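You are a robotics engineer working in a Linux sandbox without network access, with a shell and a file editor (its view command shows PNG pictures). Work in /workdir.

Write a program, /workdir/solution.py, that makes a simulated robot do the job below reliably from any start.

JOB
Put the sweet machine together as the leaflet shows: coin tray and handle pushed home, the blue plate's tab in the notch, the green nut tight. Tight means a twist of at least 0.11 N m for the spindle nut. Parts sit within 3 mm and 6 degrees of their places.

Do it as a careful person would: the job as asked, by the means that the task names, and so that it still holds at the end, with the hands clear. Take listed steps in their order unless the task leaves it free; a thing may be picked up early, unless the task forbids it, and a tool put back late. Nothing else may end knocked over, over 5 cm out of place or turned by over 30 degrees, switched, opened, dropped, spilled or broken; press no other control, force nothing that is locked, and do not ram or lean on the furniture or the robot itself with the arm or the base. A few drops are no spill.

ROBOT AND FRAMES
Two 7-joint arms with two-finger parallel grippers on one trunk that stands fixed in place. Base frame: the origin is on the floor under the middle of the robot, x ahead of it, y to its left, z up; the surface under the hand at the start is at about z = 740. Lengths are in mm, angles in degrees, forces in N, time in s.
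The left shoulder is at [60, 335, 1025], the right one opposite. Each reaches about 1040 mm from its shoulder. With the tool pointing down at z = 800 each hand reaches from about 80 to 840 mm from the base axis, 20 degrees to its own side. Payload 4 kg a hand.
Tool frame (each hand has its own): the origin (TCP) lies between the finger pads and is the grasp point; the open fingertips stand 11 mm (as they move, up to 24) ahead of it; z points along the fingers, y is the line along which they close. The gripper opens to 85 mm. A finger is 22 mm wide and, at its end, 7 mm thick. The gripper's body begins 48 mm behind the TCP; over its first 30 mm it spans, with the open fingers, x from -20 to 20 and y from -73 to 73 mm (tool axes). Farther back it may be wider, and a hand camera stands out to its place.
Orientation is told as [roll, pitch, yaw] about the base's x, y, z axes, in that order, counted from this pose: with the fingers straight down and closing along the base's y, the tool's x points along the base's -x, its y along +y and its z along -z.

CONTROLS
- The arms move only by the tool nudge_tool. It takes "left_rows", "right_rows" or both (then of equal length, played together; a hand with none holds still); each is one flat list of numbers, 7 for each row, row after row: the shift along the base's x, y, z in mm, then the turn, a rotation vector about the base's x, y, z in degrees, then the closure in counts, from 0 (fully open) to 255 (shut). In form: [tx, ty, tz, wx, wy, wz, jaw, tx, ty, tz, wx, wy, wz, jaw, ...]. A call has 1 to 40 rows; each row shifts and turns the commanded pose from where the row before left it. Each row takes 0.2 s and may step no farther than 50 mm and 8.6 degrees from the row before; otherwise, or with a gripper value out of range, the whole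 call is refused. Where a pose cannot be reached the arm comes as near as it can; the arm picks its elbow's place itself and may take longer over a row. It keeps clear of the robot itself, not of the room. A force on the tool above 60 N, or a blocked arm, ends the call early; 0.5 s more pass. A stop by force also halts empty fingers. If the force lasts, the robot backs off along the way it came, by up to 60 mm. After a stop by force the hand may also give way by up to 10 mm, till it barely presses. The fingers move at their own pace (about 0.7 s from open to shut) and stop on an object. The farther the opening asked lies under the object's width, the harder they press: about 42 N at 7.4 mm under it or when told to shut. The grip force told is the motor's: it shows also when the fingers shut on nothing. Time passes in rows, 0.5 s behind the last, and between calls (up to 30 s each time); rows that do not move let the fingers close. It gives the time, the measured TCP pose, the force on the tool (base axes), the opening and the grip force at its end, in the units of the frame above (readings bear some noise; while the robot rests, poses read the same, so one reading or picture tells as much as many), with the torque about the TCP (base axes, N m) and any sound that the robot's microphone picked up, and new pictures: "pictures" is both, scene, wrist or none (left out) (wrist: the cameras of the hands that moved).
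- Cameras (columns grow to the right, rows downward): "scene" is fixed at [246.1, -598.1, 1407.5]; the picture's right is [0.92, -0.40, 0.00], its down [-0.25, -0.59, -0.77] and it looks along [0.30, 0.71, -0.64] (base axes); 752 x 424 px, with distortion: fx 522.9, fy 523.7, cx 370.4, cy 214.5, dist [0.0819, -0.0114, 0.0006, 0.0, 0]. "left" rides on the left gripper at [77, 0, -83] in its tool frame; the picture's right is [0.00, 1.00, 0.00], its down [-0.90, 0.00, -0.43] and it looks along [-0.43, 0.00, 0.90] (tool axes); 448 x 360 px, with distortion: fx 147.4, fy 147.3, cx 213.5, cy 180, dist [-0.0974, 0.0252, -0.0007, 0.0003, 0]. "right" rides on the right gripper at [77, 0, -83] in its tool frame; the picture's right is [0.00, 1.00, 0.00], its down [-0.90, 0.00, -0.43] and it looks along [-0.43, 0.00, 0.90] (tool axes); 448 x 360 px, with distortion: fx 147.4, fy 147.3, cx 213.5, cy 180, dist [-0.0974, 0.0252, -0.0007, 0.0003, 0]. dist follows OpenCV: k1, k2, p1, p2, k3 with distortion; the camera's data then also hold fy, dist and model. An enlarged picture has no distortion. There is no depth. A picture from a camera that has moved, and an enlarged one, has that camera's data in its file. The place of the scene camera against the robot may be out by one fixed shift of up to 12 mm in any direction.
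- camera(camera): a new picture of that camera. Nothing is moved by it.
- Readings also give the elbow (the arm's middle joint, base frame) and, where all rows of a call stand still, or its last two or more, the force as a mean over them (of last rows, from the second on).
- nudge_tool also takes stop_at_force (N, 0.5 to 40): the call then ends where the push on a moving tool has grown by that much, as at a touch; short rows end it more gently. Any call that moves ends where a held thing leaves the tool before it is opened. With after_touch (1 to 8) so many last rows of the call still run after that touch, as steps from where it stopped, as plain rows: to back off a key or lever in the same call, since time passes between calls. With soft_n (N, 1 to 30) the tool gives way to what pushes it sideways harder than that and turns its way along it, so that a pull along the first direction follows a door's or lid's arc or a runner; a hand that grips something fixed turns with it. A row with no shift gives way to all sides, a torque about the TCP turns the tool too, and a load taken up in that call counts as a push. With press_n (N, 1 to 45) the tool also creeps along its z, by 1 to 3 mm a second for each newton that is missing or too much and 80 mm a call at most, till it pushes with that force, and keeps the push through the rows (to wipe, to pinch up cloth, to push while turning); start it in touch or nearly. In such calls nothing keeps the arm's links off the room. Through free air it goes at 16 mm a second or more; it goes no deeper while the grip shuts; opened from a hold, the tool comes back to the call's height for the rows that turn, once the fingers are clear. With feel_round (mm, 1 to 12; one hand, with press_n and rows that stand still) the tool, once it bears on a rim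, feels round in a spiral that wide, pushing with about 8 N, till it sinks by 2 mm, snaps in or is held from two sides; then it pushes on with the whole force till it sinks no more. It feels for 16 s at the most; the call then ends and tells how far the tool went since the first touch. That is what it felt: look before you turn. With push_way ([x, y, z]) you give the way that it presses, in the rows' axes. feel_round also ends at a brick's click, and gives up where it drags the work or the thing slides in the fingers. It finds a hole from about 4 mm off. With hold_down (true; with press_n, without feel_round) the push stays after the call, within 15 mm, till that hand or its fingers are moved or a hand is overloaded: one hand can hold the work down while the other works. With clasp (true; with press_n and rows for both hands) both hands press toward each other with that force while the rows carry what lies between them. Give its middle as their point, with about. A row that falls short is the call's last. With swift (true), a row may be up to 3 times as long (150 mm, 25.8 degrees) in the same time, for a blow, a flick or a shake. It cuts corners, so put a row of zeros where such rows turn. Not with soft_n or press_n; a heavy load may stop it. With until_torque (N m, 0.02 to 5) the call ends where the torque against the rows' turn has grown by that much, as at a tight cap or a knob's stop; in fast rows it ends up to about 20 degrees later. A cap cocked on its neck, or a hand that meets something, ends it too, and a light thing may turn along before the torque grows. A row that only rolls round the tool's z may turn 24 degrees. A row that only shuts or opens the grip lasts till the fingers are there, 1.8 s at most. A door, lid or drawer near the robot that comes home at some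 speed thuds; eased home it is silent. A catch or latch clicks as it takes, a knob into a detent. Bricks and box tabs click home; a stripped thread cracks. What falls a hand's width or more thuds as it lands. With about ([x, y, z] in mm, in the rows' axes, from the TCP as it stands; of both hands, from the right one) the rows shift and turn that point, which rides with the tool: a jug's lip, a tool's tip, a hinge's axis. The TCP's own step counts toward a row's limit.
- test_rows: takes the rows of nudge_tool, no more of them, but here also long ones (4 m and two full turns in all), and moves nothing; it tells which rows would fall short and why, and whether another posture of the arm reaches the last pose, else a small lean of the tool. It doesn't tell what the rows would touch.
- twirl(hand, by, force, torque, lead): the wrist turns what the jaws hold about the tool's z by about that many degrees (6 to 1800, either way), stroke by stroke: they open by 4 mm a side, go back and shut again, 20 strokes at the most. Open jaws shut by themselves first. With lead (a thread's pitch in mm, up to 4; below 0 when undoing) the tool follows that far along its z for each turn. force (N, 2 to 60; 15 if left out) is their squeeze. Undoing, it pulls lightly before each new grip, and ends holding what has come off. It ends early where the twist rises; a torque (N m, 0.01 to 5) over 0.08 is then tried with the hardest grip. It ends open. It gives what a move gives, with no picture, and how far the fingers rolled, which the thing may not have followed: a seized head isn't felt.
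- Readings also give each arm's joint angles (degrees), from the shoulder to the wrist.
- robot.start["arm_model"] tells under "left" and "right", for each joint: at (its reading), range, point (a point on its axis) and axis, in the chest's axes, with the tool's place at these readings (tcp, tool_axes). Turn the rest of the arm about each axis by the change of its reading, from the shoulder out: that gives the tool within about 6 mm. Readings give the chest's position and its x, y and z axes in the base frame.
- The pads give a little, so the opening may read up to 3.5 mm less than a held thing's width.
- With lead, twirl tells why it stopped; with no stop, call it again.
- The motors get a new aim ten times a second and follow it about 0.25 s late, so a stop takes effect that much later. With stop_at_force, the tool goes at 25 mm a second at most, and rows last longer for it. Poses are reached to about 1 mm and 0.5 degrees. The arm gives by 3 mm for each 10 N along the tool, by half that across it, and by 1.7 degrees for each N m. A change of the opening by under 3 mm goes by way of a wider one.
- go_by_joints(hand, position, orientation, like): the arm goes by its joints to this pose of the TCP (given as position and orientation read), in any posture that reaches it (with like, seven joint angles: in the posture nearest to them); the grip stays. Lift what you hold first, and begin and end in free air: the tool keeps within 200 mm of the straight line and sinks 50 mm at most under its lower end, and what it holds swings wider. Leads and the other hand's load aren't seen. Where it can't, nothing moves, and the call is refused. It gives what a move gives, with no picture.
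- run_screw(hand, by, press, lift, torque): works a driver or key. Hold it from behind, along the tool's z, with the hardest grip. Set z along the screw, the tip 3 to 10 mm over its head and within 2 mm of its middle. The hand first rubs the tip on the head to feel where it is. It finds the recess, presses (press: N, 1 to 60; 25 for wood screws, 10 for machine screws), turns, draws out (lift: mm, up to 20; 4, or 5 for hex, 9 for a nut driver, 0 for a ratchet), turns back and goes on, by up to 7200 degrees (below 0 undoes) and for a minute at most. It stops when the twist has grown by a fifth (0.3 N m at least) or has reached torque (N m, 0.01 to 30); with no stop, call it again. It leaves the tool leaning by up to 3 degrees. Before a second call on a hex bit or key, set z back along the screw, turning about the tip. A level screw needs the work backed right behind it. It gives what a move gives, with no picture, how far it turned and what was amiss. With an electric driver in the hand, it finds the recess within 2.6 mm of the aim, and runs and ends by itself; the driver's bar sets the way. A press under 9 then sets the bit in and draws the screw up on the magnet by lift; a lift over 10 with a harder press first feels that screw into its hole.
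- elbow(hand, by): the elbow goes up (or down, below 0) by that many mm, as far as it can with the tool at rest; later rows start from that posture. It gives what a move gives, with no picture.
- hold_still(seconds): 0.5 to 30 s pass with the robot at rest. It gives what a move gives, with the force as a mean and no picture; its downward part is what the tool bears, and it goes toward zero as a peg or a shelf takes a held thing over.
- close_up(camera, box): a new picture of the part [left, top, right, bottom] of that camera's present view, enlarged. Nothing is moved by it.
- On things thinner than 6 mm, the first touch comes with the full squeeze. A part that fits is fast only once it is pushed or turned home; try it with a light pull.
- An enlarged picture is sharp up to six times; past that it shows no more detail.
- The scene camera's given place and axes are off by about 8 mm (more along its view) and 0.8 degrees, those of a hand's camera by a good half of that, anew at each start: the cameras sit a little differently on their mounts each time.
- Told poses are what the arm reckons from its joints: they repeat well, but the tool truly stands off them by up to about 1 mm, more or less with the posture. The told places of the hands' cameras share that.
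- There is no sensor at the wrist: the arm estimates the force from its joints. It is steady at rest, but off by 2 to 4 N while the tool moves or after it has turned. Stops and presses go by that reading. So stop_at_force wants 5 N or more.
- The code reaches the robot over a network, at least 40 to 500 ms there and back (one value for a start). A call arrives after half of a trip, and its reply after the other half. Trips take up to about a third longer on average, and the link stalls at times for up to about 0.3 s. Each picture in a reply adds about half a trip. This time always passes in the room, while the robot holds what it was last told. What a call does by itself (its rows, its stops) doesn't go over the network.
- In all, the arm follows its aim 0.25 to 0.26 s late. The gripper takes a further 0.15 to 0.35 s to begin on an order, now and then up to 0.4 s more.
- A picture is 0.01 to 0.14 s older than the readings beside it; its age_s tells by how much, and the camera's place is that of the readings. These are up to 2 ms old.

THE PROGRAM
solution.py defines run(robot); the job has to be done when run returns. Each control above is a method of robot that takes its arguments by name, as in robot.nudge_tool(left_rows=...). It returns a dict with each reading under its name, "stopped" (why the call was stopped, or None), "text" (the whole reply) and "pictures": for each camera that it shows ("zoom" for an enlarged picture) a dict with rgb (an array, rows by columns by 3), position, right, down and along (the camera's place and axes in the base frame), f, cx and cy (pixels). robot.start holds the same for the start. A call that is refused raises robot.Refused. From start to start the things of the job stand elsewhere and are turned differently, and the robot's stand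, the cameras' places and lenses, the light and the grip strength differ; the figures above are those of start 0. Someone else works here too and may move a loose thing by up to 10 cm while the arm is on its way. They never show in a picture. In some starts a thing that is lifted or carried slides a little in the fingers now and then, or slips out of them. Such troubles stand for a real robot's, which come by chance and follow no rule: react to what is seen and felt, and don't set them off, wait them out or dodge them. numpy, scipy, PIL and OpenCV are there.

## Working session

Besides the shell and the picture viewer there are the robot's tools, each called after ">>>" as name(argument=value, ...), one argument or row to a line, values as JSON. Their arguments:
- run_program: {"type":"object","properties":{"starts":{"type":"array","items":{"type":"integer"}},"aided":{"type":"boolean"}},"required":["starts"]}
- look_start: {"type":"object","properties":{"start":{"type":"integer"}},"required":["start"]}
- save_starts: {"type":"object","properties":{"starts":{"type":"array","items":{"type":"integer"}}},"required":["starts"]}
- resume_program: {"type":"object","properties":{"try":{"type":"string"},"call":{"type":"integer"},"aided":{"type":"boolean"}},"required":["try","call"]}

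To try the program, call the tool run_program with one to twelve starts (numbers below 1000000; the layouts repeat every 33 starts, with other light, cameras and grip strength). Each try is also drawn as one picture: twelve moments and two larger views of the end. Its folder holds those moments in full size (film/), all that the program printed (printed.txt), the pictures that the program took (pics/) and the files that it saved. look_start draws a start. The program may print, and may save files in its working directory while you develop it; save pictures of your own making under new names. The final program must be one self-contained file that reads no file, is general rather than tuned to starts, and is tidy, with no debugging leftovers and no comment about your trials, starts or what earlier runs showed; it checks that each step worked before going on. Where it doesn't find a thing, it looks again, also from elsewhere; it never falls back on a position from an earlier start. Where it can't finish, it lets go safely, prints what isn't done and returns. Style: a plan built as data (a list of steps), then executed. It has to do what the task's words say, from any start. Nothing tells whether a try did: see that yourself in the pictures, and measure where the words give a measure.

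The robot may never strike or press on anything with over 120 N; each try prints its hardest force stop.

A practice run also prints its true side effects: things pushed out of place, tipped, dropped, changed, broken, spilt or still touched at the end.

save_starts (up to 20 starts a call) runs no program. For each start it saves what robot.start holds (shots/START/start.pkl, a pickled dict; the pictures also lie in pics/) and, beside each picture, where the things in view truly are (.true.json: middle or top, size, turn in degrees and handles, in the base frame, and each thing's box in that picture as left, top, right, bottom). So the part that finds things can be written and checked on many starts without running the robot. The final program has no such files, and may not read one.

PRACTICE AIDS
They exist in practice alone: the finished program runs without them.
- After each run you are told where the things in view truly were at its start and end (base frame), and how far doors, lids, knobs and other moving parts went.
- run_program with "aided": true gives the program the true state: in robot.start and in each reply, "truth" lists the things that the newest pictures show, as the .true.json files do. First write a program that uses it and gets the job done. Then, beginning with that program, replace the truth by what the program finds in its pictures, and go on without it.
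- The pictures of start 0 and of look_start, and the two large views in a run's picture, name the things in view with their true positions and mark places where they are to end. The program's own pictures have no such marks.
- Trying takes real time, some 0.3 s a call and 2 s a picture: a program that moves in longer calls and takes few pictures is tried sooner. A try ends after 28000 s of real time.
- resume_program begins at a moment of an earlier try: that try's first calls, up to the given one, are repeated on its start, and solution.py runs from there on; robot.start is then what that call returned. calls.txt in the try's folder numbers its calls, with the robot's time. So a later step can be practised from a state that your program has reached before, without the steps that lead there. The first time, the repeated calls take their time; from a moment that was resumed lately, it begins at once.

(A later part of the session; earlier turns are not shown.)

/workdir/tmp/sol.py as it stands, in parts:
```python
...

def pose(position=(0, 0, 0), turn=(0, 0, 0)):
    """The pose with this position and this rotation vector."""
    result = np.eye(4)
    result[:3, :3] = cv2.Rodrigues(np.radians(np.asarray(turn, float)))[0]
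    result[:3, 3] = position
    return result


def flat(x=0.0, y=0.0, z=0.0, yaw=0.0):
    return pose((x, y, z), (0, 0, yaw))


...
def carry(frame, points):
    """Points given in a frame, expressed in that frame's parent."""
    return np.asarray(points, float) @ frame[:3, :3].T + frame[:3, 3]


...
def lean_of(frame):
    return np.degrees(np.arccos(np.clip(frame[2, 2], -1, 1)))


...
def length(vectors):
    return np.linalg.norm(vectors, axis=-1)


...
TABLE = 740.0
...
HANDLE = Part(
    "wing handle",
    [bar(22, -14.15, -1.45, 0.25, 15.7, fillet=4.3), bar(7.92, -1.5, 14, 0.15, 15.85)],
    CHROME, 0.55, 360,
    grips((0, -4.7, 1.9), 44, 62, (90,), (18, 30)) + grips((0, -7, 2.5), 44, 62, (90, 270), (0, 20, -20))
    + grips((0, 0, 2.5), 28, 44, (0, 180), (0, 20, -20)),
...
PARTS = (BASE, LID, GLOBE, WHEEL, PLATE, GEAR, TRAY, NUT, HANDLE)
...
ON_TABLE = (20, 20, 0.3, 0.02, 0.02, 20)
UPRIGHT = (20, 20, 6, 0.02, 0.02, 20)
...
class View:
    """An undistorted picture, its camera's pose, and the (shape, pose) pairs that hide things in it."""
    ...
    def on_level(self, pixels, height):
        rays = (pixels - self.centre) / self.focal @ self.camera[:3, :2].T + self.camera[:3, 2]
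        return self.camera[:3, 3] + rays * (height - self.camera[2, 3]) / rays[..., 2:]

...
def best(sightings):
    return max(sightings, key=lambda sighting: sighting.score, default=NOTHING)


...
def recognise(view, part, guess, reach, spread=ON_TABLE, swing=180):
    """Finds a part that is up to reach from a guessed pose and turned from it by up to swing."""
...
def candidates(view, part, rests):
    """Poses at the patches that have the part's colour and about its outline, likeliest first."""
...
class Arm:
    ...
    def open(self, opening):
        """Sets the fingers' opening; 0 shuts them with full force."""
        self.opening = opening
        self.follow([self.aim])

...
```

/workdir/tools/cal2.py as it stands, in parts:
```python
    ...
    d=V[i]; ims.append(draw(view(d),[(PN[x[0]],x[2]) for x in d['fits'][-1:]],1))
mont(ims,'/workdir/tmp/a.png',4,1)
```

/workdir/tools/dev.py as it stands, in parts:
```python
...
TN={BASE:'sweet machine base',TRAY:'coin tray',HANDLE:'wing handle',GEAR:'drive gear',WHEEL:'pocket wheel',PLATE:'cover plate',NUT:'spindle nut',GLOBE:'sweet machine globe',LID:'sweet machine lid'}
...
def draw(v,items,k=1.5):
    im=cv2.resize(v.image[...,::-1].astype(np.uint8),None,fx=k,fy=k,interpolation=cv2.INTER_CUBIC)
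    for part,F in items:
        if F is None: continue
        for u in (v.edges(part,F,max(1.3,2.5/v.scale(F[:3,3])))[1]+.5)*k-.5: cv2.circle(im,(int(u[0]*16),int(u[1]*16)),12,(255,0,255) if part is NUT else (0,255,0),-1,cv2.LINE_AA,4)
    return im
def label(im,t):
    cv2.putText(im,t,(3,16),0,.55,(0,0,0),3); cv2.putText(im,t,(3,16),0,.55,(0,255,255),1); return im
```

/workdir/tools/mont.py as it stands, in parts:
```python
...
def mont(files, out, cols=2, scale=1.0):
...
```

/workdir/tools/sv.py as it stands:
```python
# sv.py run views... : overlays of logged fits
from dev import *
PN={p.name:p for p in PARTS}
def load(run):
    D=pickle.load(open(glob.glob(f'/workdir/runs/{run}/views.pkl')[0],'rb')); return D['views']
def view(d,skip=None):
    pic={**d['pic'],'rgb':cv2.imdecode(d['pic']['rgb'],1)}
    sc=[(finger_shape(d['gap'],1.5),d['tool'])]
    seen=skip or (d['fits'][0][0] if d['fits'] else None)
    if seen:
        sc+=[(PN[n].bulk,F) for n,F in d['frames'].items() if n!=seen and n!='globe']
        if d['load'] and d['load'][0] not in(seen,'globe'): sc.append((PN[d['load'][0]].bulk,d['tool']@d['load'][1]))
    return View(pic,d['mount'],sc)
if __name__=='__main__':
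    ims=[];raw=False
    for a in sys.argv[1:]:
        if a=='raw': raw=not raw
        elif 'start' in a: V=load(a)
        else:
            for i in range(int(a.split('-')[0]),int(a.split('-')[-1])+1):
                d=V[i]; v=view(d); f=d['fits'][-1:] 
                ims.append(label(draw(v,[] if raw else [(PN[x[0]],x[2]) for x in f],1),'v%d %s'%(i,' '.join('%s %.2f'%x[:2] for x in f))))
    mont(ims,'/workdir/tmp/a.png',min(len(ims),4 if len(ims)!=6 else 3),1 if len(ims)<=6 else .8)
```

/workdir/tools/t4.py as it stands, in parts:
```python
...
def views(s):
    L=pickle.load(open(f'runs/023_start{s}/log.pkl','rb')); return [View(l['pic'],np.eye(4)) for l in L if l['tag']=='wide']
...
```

```bash
cd /workdir && cat > tools/pp.py <<'E'
# pp.py RUN first last : list camera poses;  pp.py RUN show n n n : montage of the program's own pictures
import sys,glob,json,cv2,numpy as np
run=sys.argv[1]; F={int(f.split('/')[-1].split('_')[0]):f for f in sorted(glob.glob(f'/workdir/runs/{run}/pics/*.png'))}
if sys.argv[2]=='show':
    ims=[]
    for n in map(int,sys.argv[3:]):
        im=cv2.resize(cv2.imread(F[n]),(448,360)); cv2.putText(im,str(n),(5,20),0,.7,(0,255,255),2); ims.append(im)
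    c=3 if len(ims)!=4 else 2
    while len(ims)%c: ims.append(0*ims[0])
    cv2.imwrite('/workdir/tmp/a.png',np.vstack([np.hstack(ims[i:i+c]) for i in range(0,len(ims),c)]))
else:
    for n,f in F.items():
        if int(sys.argv[2])<=n<=int(sys.argv[3]):
            j=json.load(open(f[:-3]+'json')); h,w=cv2.imread(f).shape[:2]
            r=np.array(j['along'])+np.array(j['right'])*(w/2-j['cx'])/j['f']+np.array(j['down'])*(h/2-j['cy'])/j['f']; p=np.array(j['position'])
            print(n,p.round().astype(int),'f%d'%j['f'],'at',(p+r*(748-p[2])/r[2])[:2].round().astype(int))
E
python3 tools/pp.py 073_start23 0 300 | sed -n 40,85p
```

```text
116 [521  60 887] f329 at [575  52]
129 [540  59 956] f182 at [635  50]
130 [540  59 957] f452 at [666  50]
133 [540  59 957] f183 at [636  49]
134 [540  59 957] f452 at [665  50]
140 [ 708 -214  903] f756 at [ 644 -280]
141 [ 708 -214  901] f205 at [ 708 -214]
142 [ 708 -214  903] f557 at [ 640 -161]
148 [ 548 -121 1166] f205 at [ 628 -119]
149 [ 548 -121 1166] f373 at [706 102]
150 [ 548 -121 1166] f781 at [653 -96]
151 [ 548 -121 1166] f864 at [ 500 -142]
153 [ 548 -121 1166] f844 at [524   1]
154 [ 548 -121 1166] f776 at [ 650 -296]
159 [ 548  178 1167] f205 at [628 181]
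160 [ 548  178 1167] f572 at [691 219]
162 [ 548  178 1167] f866 at [475 147]
163 [ 548  178 1167] f849 at [540 255]
164 [ 548  178 1167] f815 at [531 -17]
170 [ 693 -220  903] f728 at [ 653 -287]
171 [ 693 -220  903] f205 at [ 692 -220]
176 [ 548 -120 1166] f205 at [ 627 -118]
177 [ 548 -120 1166] f377 at [695  92]
178 [ 548 -120 1166] f780 at [653 -96]
179 [ 548 -120 1166] f863 at [ 500 -145]
180 [ 548 -120 1166] f845 at [524   0]
186 [ 548  178 1167] f205 at [628 182]
187 [ 548  179 1167] f572 at [692 220]
188 [ 548  179 1167] f866 at [475 147]
189 [ 548  179 1167] f848 at [540 255]
193 [ 642  150 1156] f205 at [790 150]
194 [ 642  150 1156] f412 at [701   7]
197 [ 451  328 1151] f205 at [560 331]
198 [ 451  329 1151] f743 at [689 399]
208 [ 548 -120 1166] f205 at [ 626 -117]
209 [ 548 -120 1166] f368 at [714  91]
210 [ 548 -120 1166] f779 at [652 -96]
211 [ 548 -120 1166] f863 at [ 500 -143]
213 [ 548 -120 1166] f844 at [524   1]
218 [ 548  178 1166] f205 at [627 180]
219 [ 548  178 1166] f569 at [692 220]
220 [ 548  178 1166] f866 at [475 147]
221 [ 548  178 1166] f848 at [540 255]
225 [ 642  147 1154] f205 at [788 150]
226 [ 642  147 1154] f409 at [701   7]
229 [ 450  328 1150] f205 at [558 329]
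```

```bash
cd /workdir && python3 tools/pp.py 073_start23 0 300 | sed -n '1,39p;86,100p' | awk '{printf "%s | ", $0}' | tr -s ' '; python3 tools/pp.py 073_start23 show 148 154 141 159 197 198
```

```text
0 [ 235 -840 1613] f562 at [682 205] | 9 [ 547 -120 1165] f205 at [ 626 -120] | 10 [ 547 -120 1165] f365 at [714 92] | 11 [ 547 -120 1165] f774 at [653 -96] | 12 [ 547 -120 1165] f863 at [ 502 -144] | 14 [ 547 -120 1165] f858 at [426 -30] | 15 [ 547 -120 1165] f844 at [525 0] | 17 [ 547 -120 1165] f780 at [ 642 -290] | 23 [ 548 179 1167] f205 at [629 179] | 24 [ 548 179 1167] f578 at [693 221] | 26 [ 548 179 1167] f866 at [475 147] | 27 [ 548 179 1167] f848 at [540 256] | 31 [ 368 198 1105] f825 at [478 149] | 35 [ 469 124 1044] f690 at [476 150] | 38 [472 138 933] f458 at [476 151] | 42 [529 128 925] f458 at [477 150] | 45 [483 162 933] f457 at [478 151] | 49 [ 490 173 1045] f687 at [478 152] | 55 [ 394 -188 1100] f825 at [ 503 -142] | 59 [ 515 -164 1039] f693 at [ 503 -142] | 62 [ 508 -151 928] f461 at [ 502 -141] | 66 [ 555 -118 919] f462 at [ 503 -142] | 69 [ 499 -128 928] f465 at [ 503 -141] | 73 [ 494 -115 1039] f698 at [ 503 -140] | 77 [ 548 -120 1165] f205 at [ 628 -120] | 78 [ 548 -120 1165] f371 at [704 103] | 79 [ 548 -120 1165] f777 at [653 -96] | 80 [ 548 -120 1165] f864 at [ 500 -145] | 81 [ 548 -120 1165] f858 at [425 -28] | 83 [ 548 -120 1165] f844 at [524 1] | 84 [ 548 -120 1165] f781 at [ 643 -288] | 90 [ 549 178 1166] f205 at [627 177] | 91 [ 549 178 1166] f569 at [692 220] | 92 [ 549 178 1166] f866 at [474 147] | 93 [ 549 178 1166] f848 at [540 255] | 95 [ 549 178 1166] f815 at [531 -16] | 99 [387 -25 936] f431 at [435 -35] | 110 [480 61 938] f196 at [617 52] | 111 [480 61 938] f329 at [555 51] | 230 [ 450 328 1150] f844 at [392 179] | 236 [430 188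 922] f753 at [389 196] | 244 [602 56 957] f167 at [633 58] | 245 [602 56 957] f625 at [530 61] | 250 [620 58 912] f625 at [564 60] | 262 [540 61 956] f191 at [645 57] | 263 [540 61 956] f703 at [615 60] | 268 [577 283 929] f727 at [540 253] | 277 [ 692 60 1045] f280 at [677 52] | 278 [ 692 60 1045] f605 at [596 -4] | 282 [ 726 77 1023] f604 at [638 16] | 291 [ 713 69 1002] f230 at [664 43] | 292 [ 713 69 1002] f714 at [676 41] | 295 [509 170 936] f500 at [477 148] | 
```

View /workdir/tmp/a.png

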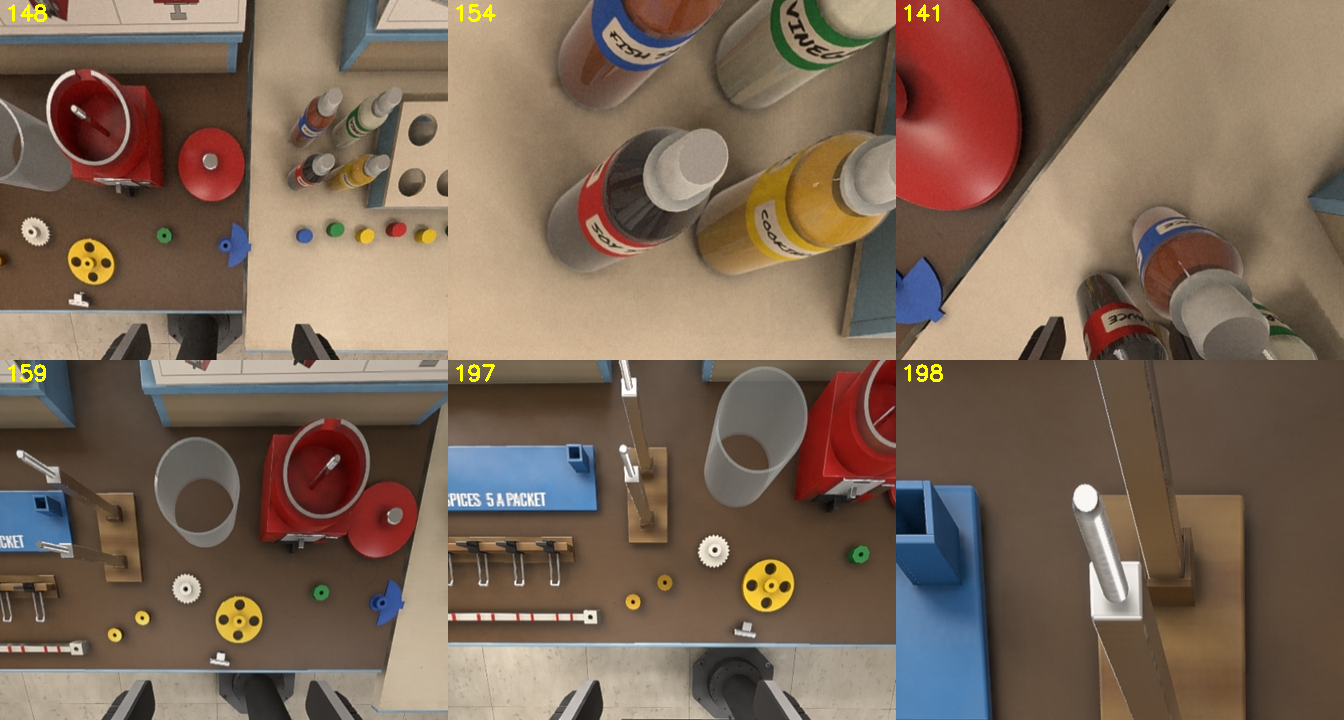

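```bash
cd /workdir && python3 tools/pp.py 073_start25 0 60 | awk '{printf "%s | ", $0}' | tr -s ' '; echo; echo;  python3 tools/pp.py 073_start26 150 260 | awk '{printf "%s | ", $0}' | tr -s ' '; ls runs/073_start26/film
```

```text
0 [ 315 557 1429] f511 at [ 486 -217] | 9 [ 555 -123 1166] f205 at [ 637 -122] | 10 [ 555 -123 1165] f381 at [685 -84] | 12 [ 555 -123 1165] f719 at [ 698 -248] | 13 [ 555 -123 1165] f824 at [523 58] | 15 [ 555 -123 1165] f818 at [ 533 -312] | 16 [ 555 -123 1165] f849 at [ 375 -240] | 18 [ 555 -123 1165] f860 at [479 -50] | 20 [ 555 -123 1165] f864 at [ 392 -142] | 26 [ 552 178 1167] f205 at [630 179] | 27 [ 552 178 1167] f587 at [673 93] | 29 [ 552 178 1167] f854 at [357 109] | 30 [ 552 178 1167] f825 at [358 369] | 34 [ 422 115 1106] f825 at [526 53] | 38 [ 512 30 1045] f688 at [521 53] | 42 [518 43 964] f538 at [521 54] | 46 [572 25 925] f458 at [523 54] | 50 [531 64 934] f459 at [523 58] | 53 [ 539 76 1045] f687 at [524 58] | 

156 [ 500 -200 906] f870 at [ 542 -133] | 159 [385 -12 936] f457 at [374 -59] | 168 [370 -72 937] f205 at [506 -22] | 169 [370 -72 937] f356 at [435 -52] | 173 [408 -58 887] f356 at [457 -44] | 188 [426 -52 956] f192 at [525 -16] | 189 [426 -52 956] f473 at [538 -11] | 193 [426 -52 956] f192 at [525 -16] | 194 [426 -52 956] f474 at [537 -11] | 197 [451 496 924] f771 at [454 458] | 209 [ 548 -121 1167] f205 at [ 629 -122] | 210 [ 548 -121 1167] f425 at [554 27] | 211 [ 548 -121 1167] f767 at [ 654 -199] | 212 [ 548 -121 1167] f860 at [ 470 -193] | 214 [ 548 -121 1167] f773 at [701 -65] | 215 [ 548 -121 1167] f857 at [ 537 -144] | 220 [ 550 179 1167] f205 at [631 182] | 221 [ 550 179 1167] f607 at [665 132] | 222 [ 550 179 1167] f860 at [476 112] | 226 [ 645 149 1154] f205 at [791 152] | 229 [ 453 328 1150] f205 at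 [560 332] | 234 [ 641 -131 1155] f205 at [ 792 -134] | 235 [ 641 -131 1155] f816 at [459 1] | 239 [ 450 -290 1150] f205 at [ 559 -292] | 240 [ 450 -290 1150] f778 at [ 609 -380] | 243 [ 429 18 1116] f205 at [496 17] | 244 [ 429 18 1116] f858 at [345 100] | 250 [325 78 922] f765 at [350 105] | 260 [484 -26 959] f172 at [519 -18] | 00_0s.png
01_37s.png
02_71s.png
03_112s.png
04_163s.png
05_231s.png
06_321s.png
07_452s.png
08_619s.png
09_725s.png
10_850s.png
11_948s.png
```

```bash
cd /workdir && python3 tools/pp.py 073_start25 show 13 34 38 42 46 50 && cp tmp/a.png tmp/b.png && python3 tools/pp.py 073_start26 show 197 220 243 && python3 -c "
import cv2,numpy as np
cv2.imwrite('tmp/a.png',np.vstack([cv2.imread('tmp/b.png'),cv2.imread('tmp/a.png')]))"; python3 tools/pp.py 073_start26 0 150 | awk '{printf "%s | ", $0}' | tr -s ' ' | cut -c1-2600
```

```text
0 [ 205 -602 1493] f562 at [648 113] | 7 [ 549 -121 1166] f205 at [ 628 -121] | 8 [ 549 -121 1166] f425 at [551 7] | 9 [ 549 -121 1166] f765 at [ 654 -199] | 11 [ 549 -121 1166] f860 at [ 470 -195] | 12 [ 549 -121 1166] f771 at [702 -64] | 13 [ 549 -121 1166] f858 at [369 -64] | 15 [ 549 -121 1166] f866 at [448 -76] | 22 [ 551 178 1166] f205 at [629 178] | 23 [ 551 178 1166] f596 at [665 131] | 25 [ 550 178 1166] f862 at [476 112] | 26 [ 550 178 1166] f833 at [531 330] | 30 [ 644 148 1154] f205 at [790 148] | 34 [ 453 328 1150] f205 at [559 328] | 35 [ 453 328 1150] f740 at [704 246] | 37 [ 453 328 1150] f795 at [582 248] | 38 [ 453 328 1150] f840 at [454 461] | 42 [ 372 170 1105] f824 at [479 113] | 45 [ 466 90 1044] f685 at [474 114] | 49 [471 103 933] f455 at [475 115] | 53 [526 88 923] f452 at [476 115] | 56 [483 126 948] f494 at [478 117] | 60 [ 491 137 1044] f684 at [478 118] | 66 [ 361 -229 1100] f825 at [ 472 -190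] | 70 [ 483 -214 1039] f699 at [ 472 -191] | 73 [ 477 -202 928] f463 at [ 471 -190] | 77 [ 526 -171 920] f463 at [ 471 -190] | 80 [ 469 -178 1004] f663 at [ 472 -190] | 87 [ 465 -164 1041] f702 at [ 472 -189] | 90 [ 549 -120 1166] f205 at [ 629 -120] | 91 [ 549 -120 1166] f424 at [552 4] | 93 [ 549 -120 1166] f761 at [ 654 -199] | 94 [ 549 -120 1166] f860 at [ 470 -195] | 95 [ 549 -120 1166] f772 at [703 -64] | 96 [ 549 -120 1166] f858 at [368 -63] | 98 [ 549 -120 1166] f866 at [447 -75] | 104 [ 549 178 1166] f205 at [629 178] | 105 [ 549 178 1166] f605 at [665 132] | 106 [ 549 178 1166] f862 at [476 112] | 107 [ 549 178 1166] f833 at [533 328] | 111 [ 644 147 1154] f205 at [788 147] | 115 [ 452 327 1150] f205 at [559 326] | 116 [ 452 327 1150] f740 at [705 246] | 117 [ 452 327 1150] f793 at [584 245] | 118 [ 452 327 1150] f840 at [455 459] | 124 [644 -13 983] f229 at [503 -40] | 135 [584 -97 988] f234 at [552 41] | 141 [ 411 -136 904] f870 at [453 -68] | 
```

View /workdir/tmp/a.png

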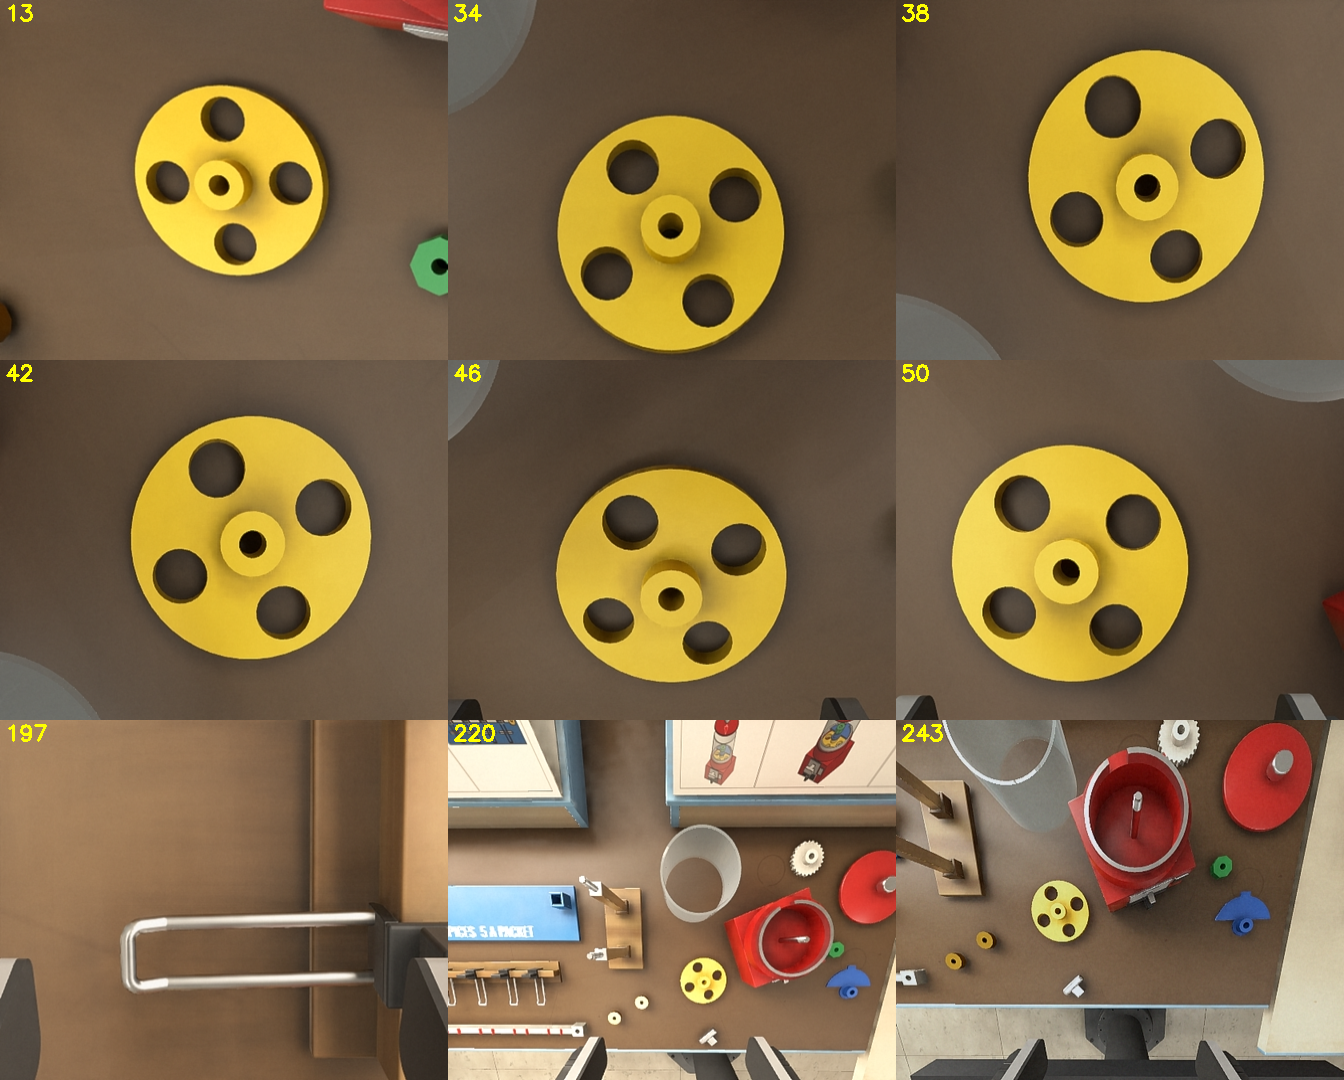

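```bash
cd /workdir && grep -n "class Part" -A32 src/b_parts.py; grep -n "colour\|clarity\|^BARE\|^[A-Z]* = Part" src/b_parts.py | tail -30; grep -n "^HANDLE = " -B2 -A14 src/b_parts.py; cat tools/dev.py | head -50
```

```text
59:class Part:
60-    """A shape standing on z = 0, its colour, how it is held and where it sits in the base's frame.
61-
62-    Clarity is the share of its edges that a picture shows as a rule.
63-    The shape repeats every period degrees about z; with a period of 0 it is round.
64-    Lookalikes are the shifts and turns after which it shows much the same edges.
65-    Falls are the turns by which it may come to lie otherwise.
66-    Rescues are further grips, to stand it up again or to draw it out of a tight corner.
67-    Ends are the ways up in which it is the same.
68-    """
69-
70-    def __init__(self, name, shape, colour, clarity, period, holds, seat=(0, 0, 0), bulk=None, opaque=True,
71-                 lookalikes=(), falls=(), rescues=(), ends=(flat(),)):
72-        self.name, self.shape, self.colour, self.clarity, self.period = name, shape, colour, clarity, period
73-        self.grips, self.rescues, self.seat = holds, list(rescues), pose(seat)
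74-        self.bulk, self.opaque = bulk or shape, opaque
75-        self.lookalikes, self.ends, self.skin = lookalikes, ends, skin(self.bulk, 10)
76-        self.middle = (self.skin.min(0) + self.skin.max(0)) / 2
77-        self.radius = length((self.skin - self.middle)[:, :2]).max()
78-        self.size = length(self.skin - self.middle).max()
79-        self.rests = [flat(*-self.middle[:2])] + [self.resting(turn) for turn in falls]
80-        self.perches = [self.resting(pose(turn=lean * around(way)) @ rest)
81-                        for rest, lean, way in product(self.rests, (10, 25), np.arange(0.0, 360, 60))]
82-
83-    def resting(self, turn):
84-        """The pose in which the part, turned so, touches z = 0 with its middle over the origin."""
85-        return flat(*-carry(turn, self.middle)[:2], -carry(turn, self.skin)[:, 2].min()) @ turn
86-
87-
88-# Ranges of log(green), log(red / green) and log(blue / green), each counted from the table's.
89-RED = ((-1.2, 0.2), (0.4, 1.6), (-0.1, 0.4))
90-YELLOW = ((0.35, 1.3), (-0.4, 0.15), (-1.3, -0.2))
91-BLUE = ((-0.4, 0.7), (-1.0, -0.35), (0.5, 1.1))
60:    """A shape standing on z = 0, its colour, how it is held and where it sits in the base's frame.
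70:    def __init__(self, name, shape, colour, clarity, period, holds, seat=(0, 0, 0), bulk=None, opaque=True,
72:        self.name, self.shape, self.colour, self.clarity, self.period = name, shape, colour, clarity, period
97:BARE = ((-0.7, 0.45), (-0.08, 0.12), (-0.1, 0.08))
104:BASE = Part(
110:TRAY = Part(
121:HANDLE = Part(
129:GEAR = Part(
136:WHEEL = Part(
141:PLATE = Part(
148:NUT = Part(
155:GLOBE = Part(
161:LID = Part(
119-    lookalikes=[way_round @ flat(x, y, 0, yaw) for way_round in (flat(), flat(y=18, yaw=180))
120-                for x, y, yaw in 2.4 * np.vstack([np.zeros(3), np.eye(3), -np.eye(3)])])
121:HANDLE = Part(
122-    "wing handle",
123-    [bar(22, -14.15, -1.45, 0.25, 15.7, fillet=4.3), bar(7.92, -1.5, 14, 0.15, 15.85)],
124-    CHROME, 0.55, 360,
125-    grips((0, -4.7, 1.9), 44, 62, (90,), (18, 30)) + grips((0, -7, 2.5), 44, 62, (90, 270), (0, 20, -20))
126-    + grips((0, 0, 2.5), 28, 44, (0, 180), (0, 20, -20)),
127-    seat=(0, -79.7, 45),
128-    rescues=grips((0, -7, 2.5), 44, 56, (90, 270), (20, 40)) + grips((0, 0, 2.5), 28, 40, (0, 180), (20, 40)))
129-GEAR = Part(
130-    "drive gear",
131-    [Disc(25.6, 0, 8, [bore(5.05)]), Disc(11, 8, 18, [bore(5.05)])] + TEETH,
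132-    WHITE, 0.58, 15, grips((0, 0, 9.2), 22, 40, (0,), (0, 15), 30),
133-    seat=(0, 0, 75), bulk=[Disc(27, 0, 8), Disc(11, 8, 18, [bore(5)])],
134-    falls=leaning((0, 1, 0), 68, 180), rescues=grips((-9, 0, 7), 55, 74, (0,), (-118,), 30)
135-    + grips((4, 0, 9.8), 22, 40, (0,), (35,), 30))
import sys,pickle,time,os,glob
sys.path[:0]=['/workdir/tools']
from mont import mont
_src=''.join(open(f).read() for f in sorted(glob.glob('/workdir/src/[a-y]_*.py')))
open('/workdir/tmp/sol.py','w').write(_src); sys.path.insert(0,'/workdir/tmp')
from sol import *
import sol
np.set_printoptions(precision=2,suppress=True,linewidth=200)
TN={BASE:'sweet machine base',TRAY:'coin tray',HANDLE:'wing handle',GEAR:'drive gear',WHEEL:'pocket wheel',PLATE:'cover plate',NUT:'spindle nut',GLOBE:'sweet machine globe',LID:'sweet machine lid'}
def tpose(part,t):
    return flat(*t['centre'],t['yaw'])@pose(-part.middle*(1,1,0)-UP*(t['centre'][2]-t['foot_top_z'][0]))
def draw(v,items,k=1.5):
    im=cv2.resize(v.image[...,::-1].astype(np.uint8),None,fx=k,fy=k,interpolation=cv2.INTER_CUBIC)
    for part,F in items:
        if F is None: continue
        for u in (v.edges(part,F,max(1.3,2.5/v.scale(F[:3,3])))[1]+.5)*k-.5: cv2.circle(im,(int(u[0]*16),int(u[1]*16)),12,(255,0,255) if part is NUT else (0,255,0),-1,cv2.LINE_AA,4)
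    return im
def label(im,t):
    cv2.putText(im,t,(3,16),0,.55,(0,0,0),3); cv2.putText(im,t,(3,16),0,.55,(0,255,255),1); return im
```

>>> save_starts(
  starts=[20,21,22,23,24,25,26,27,28,29],
)

```text
shots/20: start.pkl, pics/000_scene.true.json, pics/000_right.true.json, pics/000_left.true.json
shots/21: start.pkl, pics/000_scene.true.json, pics/000_right.true.json, pics/000_left.true.json
shots/22: start.pkl, pics/000_scene.true.json, pics/000_right.true.json, pics/000_left.true.json
shots/23: start.pkl, pics/000_scene.true.json, pics/000_right.true.json, pics/000_left.true.json
shots/24: start.pkl, pics/000_scene.true.json, pics/000_right.true.json, pics/000_left.true.json
shots/25: start.pkl, pics/000_scene.true.json, pics/000_right.true.json, pics/000_left.true.json
shots/26: start.pkl, pics/000_scene.true.json, pics/000_right.true.json, pics/000_left.true.json
shots/27: start.pkl, pics/000_scene.true.json, pics/000_right.true.json, pics/000_left.true.json
shots/28: start.pkl, pics/000_scene.true.json, pics/000_right.true.json, pics/000_left.true.json
shots/29: start.pkl, pics/000_scene.true.json, pics/000_right.true.json, pics/000_left.true.json
```

```bash
cd /workdir && sed -n 88,98p src/b_parts.py; nproc; ls runs/*/views.pkl | wc -l; df -h . | tail -1; ls shots/23 shots/23/pics; python3 -c "
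import json,glob
j=json.load(open(glob.glob('shots/23/pics/*left*.true.json')[0])); print(str(j)[:600])"
```

```text
# Ranges of log(green), log(red / green) and log(blue / green), each counted from the table's.
RED = ((-1.2, 0.2), (0.4, 1.6), (-0.1, 0.4))
YELLOW = ((0.35, 1.3), (-0.4, 0.15), (-1.3, -0.2))
BLUE = ((-0.4, 0.7), (-1.0, -0.35), (0.5, 1.1))
GREEN = ((-0.3, 0.9), (-1.2, -0.5), (-0.5, -0.05))
WHITE = ((0.55, 1.6), (-0.38, -0.09), (0.06, 0.32))
CHROME = ((0.3, 1.6), (-0.38, -0.07), (0.06, 0.32))
GLASS = ((0.1, 1.3), (-0.35, -0.09), (0.08, 0.3))
BLACK = ((-1.2, 0.1), (-0.35, -0.1), (0.11, 0.32))
BARE = ((-0.7, 0.45), (-0.08, 0.12), (-0.1, 0.08))

2
141
/dev/vda        252G  9.0G   73G  12% /
shots/23:
pics
start.pkl

shots/23/pics:
000_left.json
000_left.png
000_left.true.json
000_right.json
000_right.png
000_right.true.json
000_scene.json
000_scene.png
000_scene.true.json
{'time_s': 0.0, 'things': [{'name': 'sweet machine base', 'centre': [678.0, 57.0, 813.0], 'size': [124.0, 142.0, 145.0], 'yaw': -92.0, 'tilt': 0, 'foot_top_z': [740.0, 885.0], 'box': [105, 196, 159, 249]}, {'name': 'coin tray', 'centre': [437.0, -28.0, 753.0], 'size': [68.0, 100.0, 26.0], 'yaw': -99.0, 'tilt': 0, 'foot_top_z': [740.0, 766.0], 'box': [75, 122, 108, 161]}, {'name': 'wing handle', 'centre': [397.0, 195.0, 748.0], 'size': [44.0, 28.0, 16.0], 'yaw': -99.0, 'tilt': 0, 'foot_top_z': [740.0, 756.0], 'box': [160, 118, 177, 131]}, {'name': 'drive gear', 'centre': [541.0, 260.0, 749.0], 
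```

```bash
cd /workdir && cat > tools/wide.py <<'E'
# builds tmp/wide.pkl: the station views of the first survey of each start, with the true places
import sys; sys.path.insert(0,'/workdir/tools')
from sv import *
import json
W={}
for f in sorted(glob.glob('/workdir/runs/*/views.pkl')):
    run=f.split('/')[-2]; n=int(run.split('start')[1].split('_')[0])
    try: V=load(run)
    except Exception: continue
    V=[d for d in V if abs(d['pic']['f']-205)<25 and d['tool'][2,3]>1010 and d['t']<60 and len(d['truth'])>8 and not d['load']]
    if V and V[0]['t']<25 and 'resume' not in run: W[n]=[dict(run=run,pic=d['pic'],truth=d['truth'],side=d['side']) for d in V]
for n in range(20,30):
    T={t['name']:t for f in glob.glob(f'/workdir/shots/{n}/pics/*.true.json') for t in json.load(open(f))['things']}
    W[n]=[];seen=set()
    for f in sorted(glob.glob(f'/workdir/runs/073_start{n}/pics/*.json'),key=lambda f:int(f.split('/')[-1].split('_')[0])):
        j=json.load(open(f)); k=int(f.split('/')[-1].split('_')[0]); key=tuple(np.round(np.array(j['position'][:2])/ (92,150)))
        if abs(j['f']-205)<5 and j['position'][2]>1100 and key not in seen and k<(250 if n in(23,26) else 60):
            seen.add(key); W[n].append(dict(run=f'073_start{n}',pic={**j,'rgb':cv2.imencode('.png',cv2.imread(f[:-4]+'png')[...,::-1])[1]},truth=T if k<60 else {'wing handle':T['wing handle']},side='?'))
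pickle.dump(W,open('/workdir/tmp/wide.pkl','wb')); print(len(W),sum(map(len,W.values())),sorted(W))
print([(n,len(v)) for n,v in W.items() if len(v)>2])
E
python3 tools/wide.py; cat > tools/cand.py <<'E'
import sys; sys.path.insert(0,'/workdir/tools')
from sv import *
from multiprocessing import Pool
W=pickle.load(open('/workdir/tmp/wide.pkl','rb')); parts=[p for p in PARTS if any(a in p.name for a in sys.argv[1:])]
def go(n):
    out=[]
    for i,d in enumerate(W[n]):
        v=View({**d['pic'],'rgb':cv2.imdecode(d['pic']['rgb'],1)},np.eye(4))
        for part in parts:
            t=d['truth'].get(TN[part])
            if not t: continue
            O=[(o.score,carry(o.frame,part.middle)[:2]) for o in candidates(v,part,part.rests[:1])]
            tr=max([s for s,m in O if length(m-t['centre'][:2])<32],default=0); fa=[(round(s,2),*m.round().astype(int).tolist()) for s,m in O if length(m-t['centre'][:2])>=32]
            out.append((part.name,n,i,abs(t['centre'][1]-v.camera[1,3])<195,tr,fa,t['centre'][:2],v.camera[:2,3].round()))
    return out
with Pool(2) as p: R=sum(p.map(go,sorted(W)),[])
for part in parts:
    Q=[r for r in R if r[0]==part.name]; near=[r for r in Q if r[3]]
    print(part.name,len(near),'true low',np.sort([r[4] for r in near])[:14].round(2),'med %.2f'%np.median([r[4] for r in near]),'false high',np.sort([r[5][0][0] for r in Q if r[5]])[::-1][:5])
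    for r in [r for r in near if r[4]<max(.17,.8*(r[5][0][0] if r[5] else 0))][:16]: print('   ',r[1],r[2],'%.2f'%r[4],r[6],'cam',r[7],r[5][:2])
E
time python3 tools/cand.py handle gear nut tray plate wheel lid globe base 2>&1 | head -60
```

```text
103 220 [0, 1, 2, 3, 4, 5, 6, 7, 8, 9, 10, 11, 12, 13, 14, 15, 16, 17, 18, 19, 20, 21, 22, 23, 24, 25, 26, 27, 28, 29, 33, 34, 35, 36, 37, 38, 39, 40, 41, 42, 43, 44, 45, 46, 47, 48, 49, 50, 51, 52, 66, 67, 68, 69, 70, 71, 72, 73, 74, 75, 76, 77, 78, 79, 80, 81, 82, 83, 84, 85, 99, 100, 101, 102, 103, 104, 105, 106, 107, 108, 109, 110, 111, 112, 113, 114, 115, 116, 117, 118, 132, 133, 134, 135, 136, 137, 138, 139, 140, 141, 142, 145, 166]
[(1, 3), (21, 7), (23, 4), (26, 7), (29, 3)]
Still running in the background as job /tmp/bash_jobs.1000/c69fd1207c04 (pid 15273).
```

```bash
cat /tmp/bash_jobs.1000/c69fd1207c04/stdout | tail -n +3 | head -70; cat /tmp/bash_jobs.1000/c69fd1207c04/stderr | head -5
```

```text
base 137 true low [0.   0.   0.   0.   0.   0.   0.29 0.32 0.33 0.35 0.35 0.36 0.38 0.38] med 0.51 false high [0.55 0.55 0.55 0.5  0.48]
    22 1 0.00 [640.0, 4.0] cam [549. 180.] [(np.float64(0.55), 664, -18)]
    25 0 0.00 [623.0, -84.0] cam [ 555. -123.] [(np.float64(0.55), 655, -91), (np.float64(0.28), 877, -260)]
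    40 0 0.00 [675.0, -70.0] cam [ 548. -121.] [(np.float64(0.48), 707, -58)]
    70 1 0.00 [747.0, 25.0] cam [550. 180.] [(np.float64(0.36), 778, 1)]
    82 0 0.00 [711.0, 26.0] cam [ 547. -120.] [(np.float64(0.5), 742, 38)]
    110 0 0.00 [655.0, -2.0] cam [ 552. -122.] [(np.float64(0.48), 688, 22), (np.float64(0.16), 874, -204)]
lid 106 true low [0.58 0.82 0.84 0.85 0.85 0.86 0.86 0.86 0.87 0.87 0.87 0.87 0.88 0.88] med 0.92 false high [0.63 0.59 0.59 0.58 0.58]
globe 109 true low [0.   0.28 0.52 0.53 0.57 0.58 0.58 0.59 0.6  0.6  0.61 0.61 0.62 0.62] med 0.73 false high [0.28 0.28 0.27 0.26 0.26]
    134 1 0.00 [767.0, 262.0] cam [549. 180.] [(np.float64(0.16), 702, 425), (np.float64(0.15), 810, 284)]
pocket wheel 123 true low [0.71 0.83 0.84 0.85 0.86 0.86 0.88 0.88 0.88 0.88 0.88 0.89 0.89 0.89] med 0.92 false high [0.21 0.19 0.19 0.19 0.19]
cover plate 110 true low [0.51 0.52 0.53 0.56 0.56 0.57 0.57 0.58 0.58 0.59 0.6  0.6  0.63 0.63] med 0.72 false high [0.33 0.31 0.3  0.3  0.29]
drive gear 136 true low [0.   0.31 0.58 0.59 0.6  0.6  0.65 0.65 0.67 0.68 0.69 0.69 0.69 0.69] med 0.82 false high [0.54 0.53 0.53 0.53 0.52]
    21 2 0.00 [361.0, 331.0] cam [644. 150.] [(np.float64(0.2), 460, 96), (np.float64(0.18), 670, 216)]
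coin tray 127 true low [0.   0.35 0.4  0.43 0.43 0.44 0.44 0.46 0.46 0.46 0.46 0.46 0.47 0.47] med 0.54 false high [0.42 0.4  0.4  0.39 0.38]
    21 2 0.00 [357.0, 80.0] cam [644. 150.] [(np.float64(0.25), 501, -70), (np.float64(0.18), 780, 457)]
spindle nut 134 true low [0.   0.   0.   0.   0.15 0.18 0.26 0.36 0.42 0.42 0.43 0.46 0.5  0.56] med 0.69 false high [0.54 0.54 0.54 0.53 0.52]
    6 0 0.26 [331.0, 54.0] cam [ 550. -121.] [(np.float64(0.39), 494, -398), (np.float64(0.13), 677, -411)]
    21 2 0.00 [385.0, -29.0] cam [644. 150.] []
    21 4 0.00 [385.0, -29.0] cam [ 646. -128.] [(np.float64(0.24), 502, -346), (np.float64(0.16), 662, -343)]
    39 0 0.18 [331.0, 54.0] cam [ 549. -122.] [(np.float64(0.42), 494, -392), (np.float64(0.16), 880, 131)]
    72 0 0.00 [331.0, 54.0] cam [ 552. -122.] [(np.float64(0.42), 498, -394), (np.float64(0.18), 874, 124)]
    105 0 0.00 [331.0, 54.0] cam [ 550. -120.] [(np.float64(0.41), 490, -392), (np.float64(0.17), 879, 133)]
    138 0 0.15 [331.0, 54.0] cam [ 549. -119.] [(np.float64(0.45), 494, -388), (np.float64(0.17), 880, 135)]
wing handle 143 true low [0.   0.   0.   0.   0.   0.   0.   0.   0.   0.   0.   0.44 0.44 0.44] med 0.60 false high [0.51 0.5  0.5  0.49 0.49]
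    1 1 0.00 [368.0, 5.0] cam [550. 180.] [(np.float64(0.37), 534, 322), (np.float64(0.34), 374, 377)]
    1 2 0.00 [368.0, 5.0] cam [644. 150.] [(np.float64(0.4), 594, 351), (np.float64(0.38), 485, 337)]
    23 1 0.00 [397.0, 195.0] cam [548. 179.] [(np.float64(0.43), 534, 264), (np.float64(0.39), 409, 513)]
    23 2 0.00 [397.0, 195.0] cam [642. 150.] [(np.float64(0.4), 542, 250), (np.float64(0.39), 560, 502)]
    23 3 0.00 [397.0, 195.0] cam [451. 328.] [(np.float64(0.51), 691, 402), (np.float64(0.47), 533, 259)]
    26 1 0.00 [352.0, 101.0] cam [551. 178.] [(np.float64(0.49), 694, -57), (np.float64(0.37), 528, 328)]
    26 2 0.00 [352.0, 101.0] cam [644. 148.] [(np.float64(0.5), 700, -54), (np.float64(0.42), 483, 335)]
    34 1 0.00 [368.0, 6.0] cam [550. 181.] [(np.float64(0.45), 476, 4), (np.float64(0.43), 536, 316)]
    67 1 0.00 [368.0, 6.0] cam [549. 180.] [(np.float64(0.43), 470, 6), (np.float64(0.39), 534, 340)]
    133 1 0.00 [368.0, 5.0] cam [550. 180.] [(np.float64(0.47), 472, 4), (np.float64(0.43), 538, 338)]
    166 1 0.00 [368.0, 6.0] cam [550. 178.] [(np.float64(0.43), 528, 330), (np.float64(0.42), 472, 1)]

real	15m35.808s
user	30m1.983s
sys	0m48.226s
```

```bash
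cd /workdir && cat > tools/sc.py <<'E'
# collects on-table fits with truth into tmp/fits.pkl
import sys; sys.path.insert(0,'/workdir/tools')
from sv import *
R=[]
for f in sorted(glob.glob('/workdir/runs/*/views.pkl')):
    run=f.split('/')[-2]
    if int(run[:3])<43: continue
    try: V=load(run)
    except Exception: continue
    for i,d in enumerate(V):
        for name in {x[0] for x in d['fits']}:
            part=PN[name]; t=d['truth'].get(TN[part]); fs=[x for x in d['fits'] if x[0]==name and x[2] is not None and x[4] in (ON_TABLE,UPRIGHT) and lean_of(x[2])<2 and x[2][2,3]<765]
            if not t or not fs or (d['load'] and d['load'][0]==name) or t['tilt']>3: continue
            x=max(fs,key=lambda x:x[1]); e=length(carry(x[2],part.middle*(1,1,0))[:2]-t['centre'][:2])
            R.append(dict(name=name,true=e<25,e=e,score=x[1],frame=x[2],run=run,i=i,high=d['tool'][2,3]>1000,cal=x[4]==ON_TABLE,d=d if name in('wing handle','coin tray','drive gear','spindle nut') else None))
pickle.dump(R,open('/workdir/tmp/fits.pkl','wb'))
for name in PN:
    for high in (True,False):
        T=np.sort([r['score'] for r in R if r['name']==name and r['true'] and r['high']==high]); F=np.sort([r['score'] for r in R if r['name']==name and r['e']>45 and r['high']==high])[::-1]
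        if len(T): print(name,'high' if high else 'low',len(T),T[:5].round(2),'p5 %.2f med %.2f'%(np.percentile(T,5),np.median(T)),'| false',len(F),F[:6].round(2))
E
time python3 tools/sc.py | head -30; cat > tools/own.py <<'E'
import sys; sys.path.insert(0,'/workdir/tools')
from sv import *
import json
def own(run,n):
    f=glob.glob(f'/workdir/runs/{run}/pics/{n:03d}_*.png')[0]
    return View({**json.load(open(f[:-3]+'json')),'rgb':cv2.imread(f)[...,::-1]},np.eye(4))
def mid(v,h=748): return v.on_level(np.array(v.image.shape[1::-1])/2,h)
if __name__=='__main__':
    ims=[]
    for run,n in [('073_start23',84),('073_start23',154),('073_start23',198),('073_start26',118),('073_start26',197),('073_start23',230)]:
        v=own(run,n); s=best(recognise(v,HANDLE,flat(*mid(v)[:2],TABLE+z)@HANDLE.rests[0],15,UPRIGHT) for z in(-9,0,9)); print(run,n,'%.2f'%s.score)
        ims.append(label(draw(v,[(HANDLE,s.frame)],1),'%d %.2f'%(n,s.score)))
    mont(ims,'/workdir/tmp/a.png',3,.8)
E
python3 tools/own.py
```

```text
base high 442 [0.86 0.86 0.88 0.89 0.9 ] p5 0.99 med 1.09 | false 115 [0.46 0.36 0.35 0.35 0.35 0.34]
base low 1380 [0.19 0.6  0.64 0.96 0.97] p5 1.04 med 1.14 | false 0 []
lid high 366 [0.94 0.94 0.94 0.94 0.95] p5 1.01 med 1.08 | false 0 []
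lid low 67 [0.82 0.88 0.95 0.99 1.  ] p5 0.99 med 1.02 | false 0 []
globe high 360 [0.84 0.85 0.91 0.93 0.93] p5 1.03 med 1.19 | false 94 [0.4  0.39 0.38 0.37 0.37 0.36]
globe low 92 [0.16 0.96 0.97 0.99 1.02] p5 1.03 med 1.19 | false 0 []
pocket wheel high 275 [0.95 0.95 0.96 0.96 0.97] p5 0.98 med 1.10 | false 0 []
pocket wheel low 104 [1.08 1.08 1.09 1.09 1.09] p5 1.09 med 1.11 | false 0 []
cover plate high 318 [0.92 0.92 0.93 0.93 0.93] p5 0.96 med 1.10 | false 0 []
cover plate low 98 [0.97 0.99 1.   1.   1.  ] p5 1.01 med 1.06 | false 0 []
drive gear high 243 [0.94 0.96 0.96 0.97 0.97] p5 1.00 med 1.12 | false 24 [0.49 0.43 0.43 0.41 0.41 0.4 ]
drive gear low 115 [1.15 1.15 1.17 1.17 1.18] p5 1.19 med 1.29 | false 1 [0.09]
coin tray high 199 [0.75 0.76 0.8  0.81 0.82] p5 0.88 med 1.07 | false 30 [1.2  0.94 0.78 0.77 0.76 0.76]
coin tray low 159 [0.87 0.92 0.93 0.98 1.01] p5 1.04 med 1.16 | false 4 [0.44 0.37 0.31 0.23]
spindle nut high 393 [0.93 0.93 0.94 0.95 0.95] p5 0.97 med 1.07 | false 6 [0.69 0.68 0.66 0.64 0.63 0.63]
spindle nut low 92 [1.07 1.07 1.07 1.08 1.09] p5 1.09 med 1.14 | false 1 [0.09]
wing handle high 222 [0.84 0.87 0.9  0.91 0.93] p5 0.99 med 1.12 | false 26 [1.33 0.8  0.8  0.76 0.75 0.74]
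wing handle low 178 [1.07 1.1  1.11 1.12 1.13] p5 1.14 med 1.25 | false 4 [0.15 0.11 0.07 0.06]
073_start23 84 0.78
073_start23 154 0.64
073_start23 198 0.95
073_start26 118 0.87
073_start26 197 0.95
073_start23 230 1.12
real	0m5.745s
user	0m2.287s
sys	0m2.503s
```

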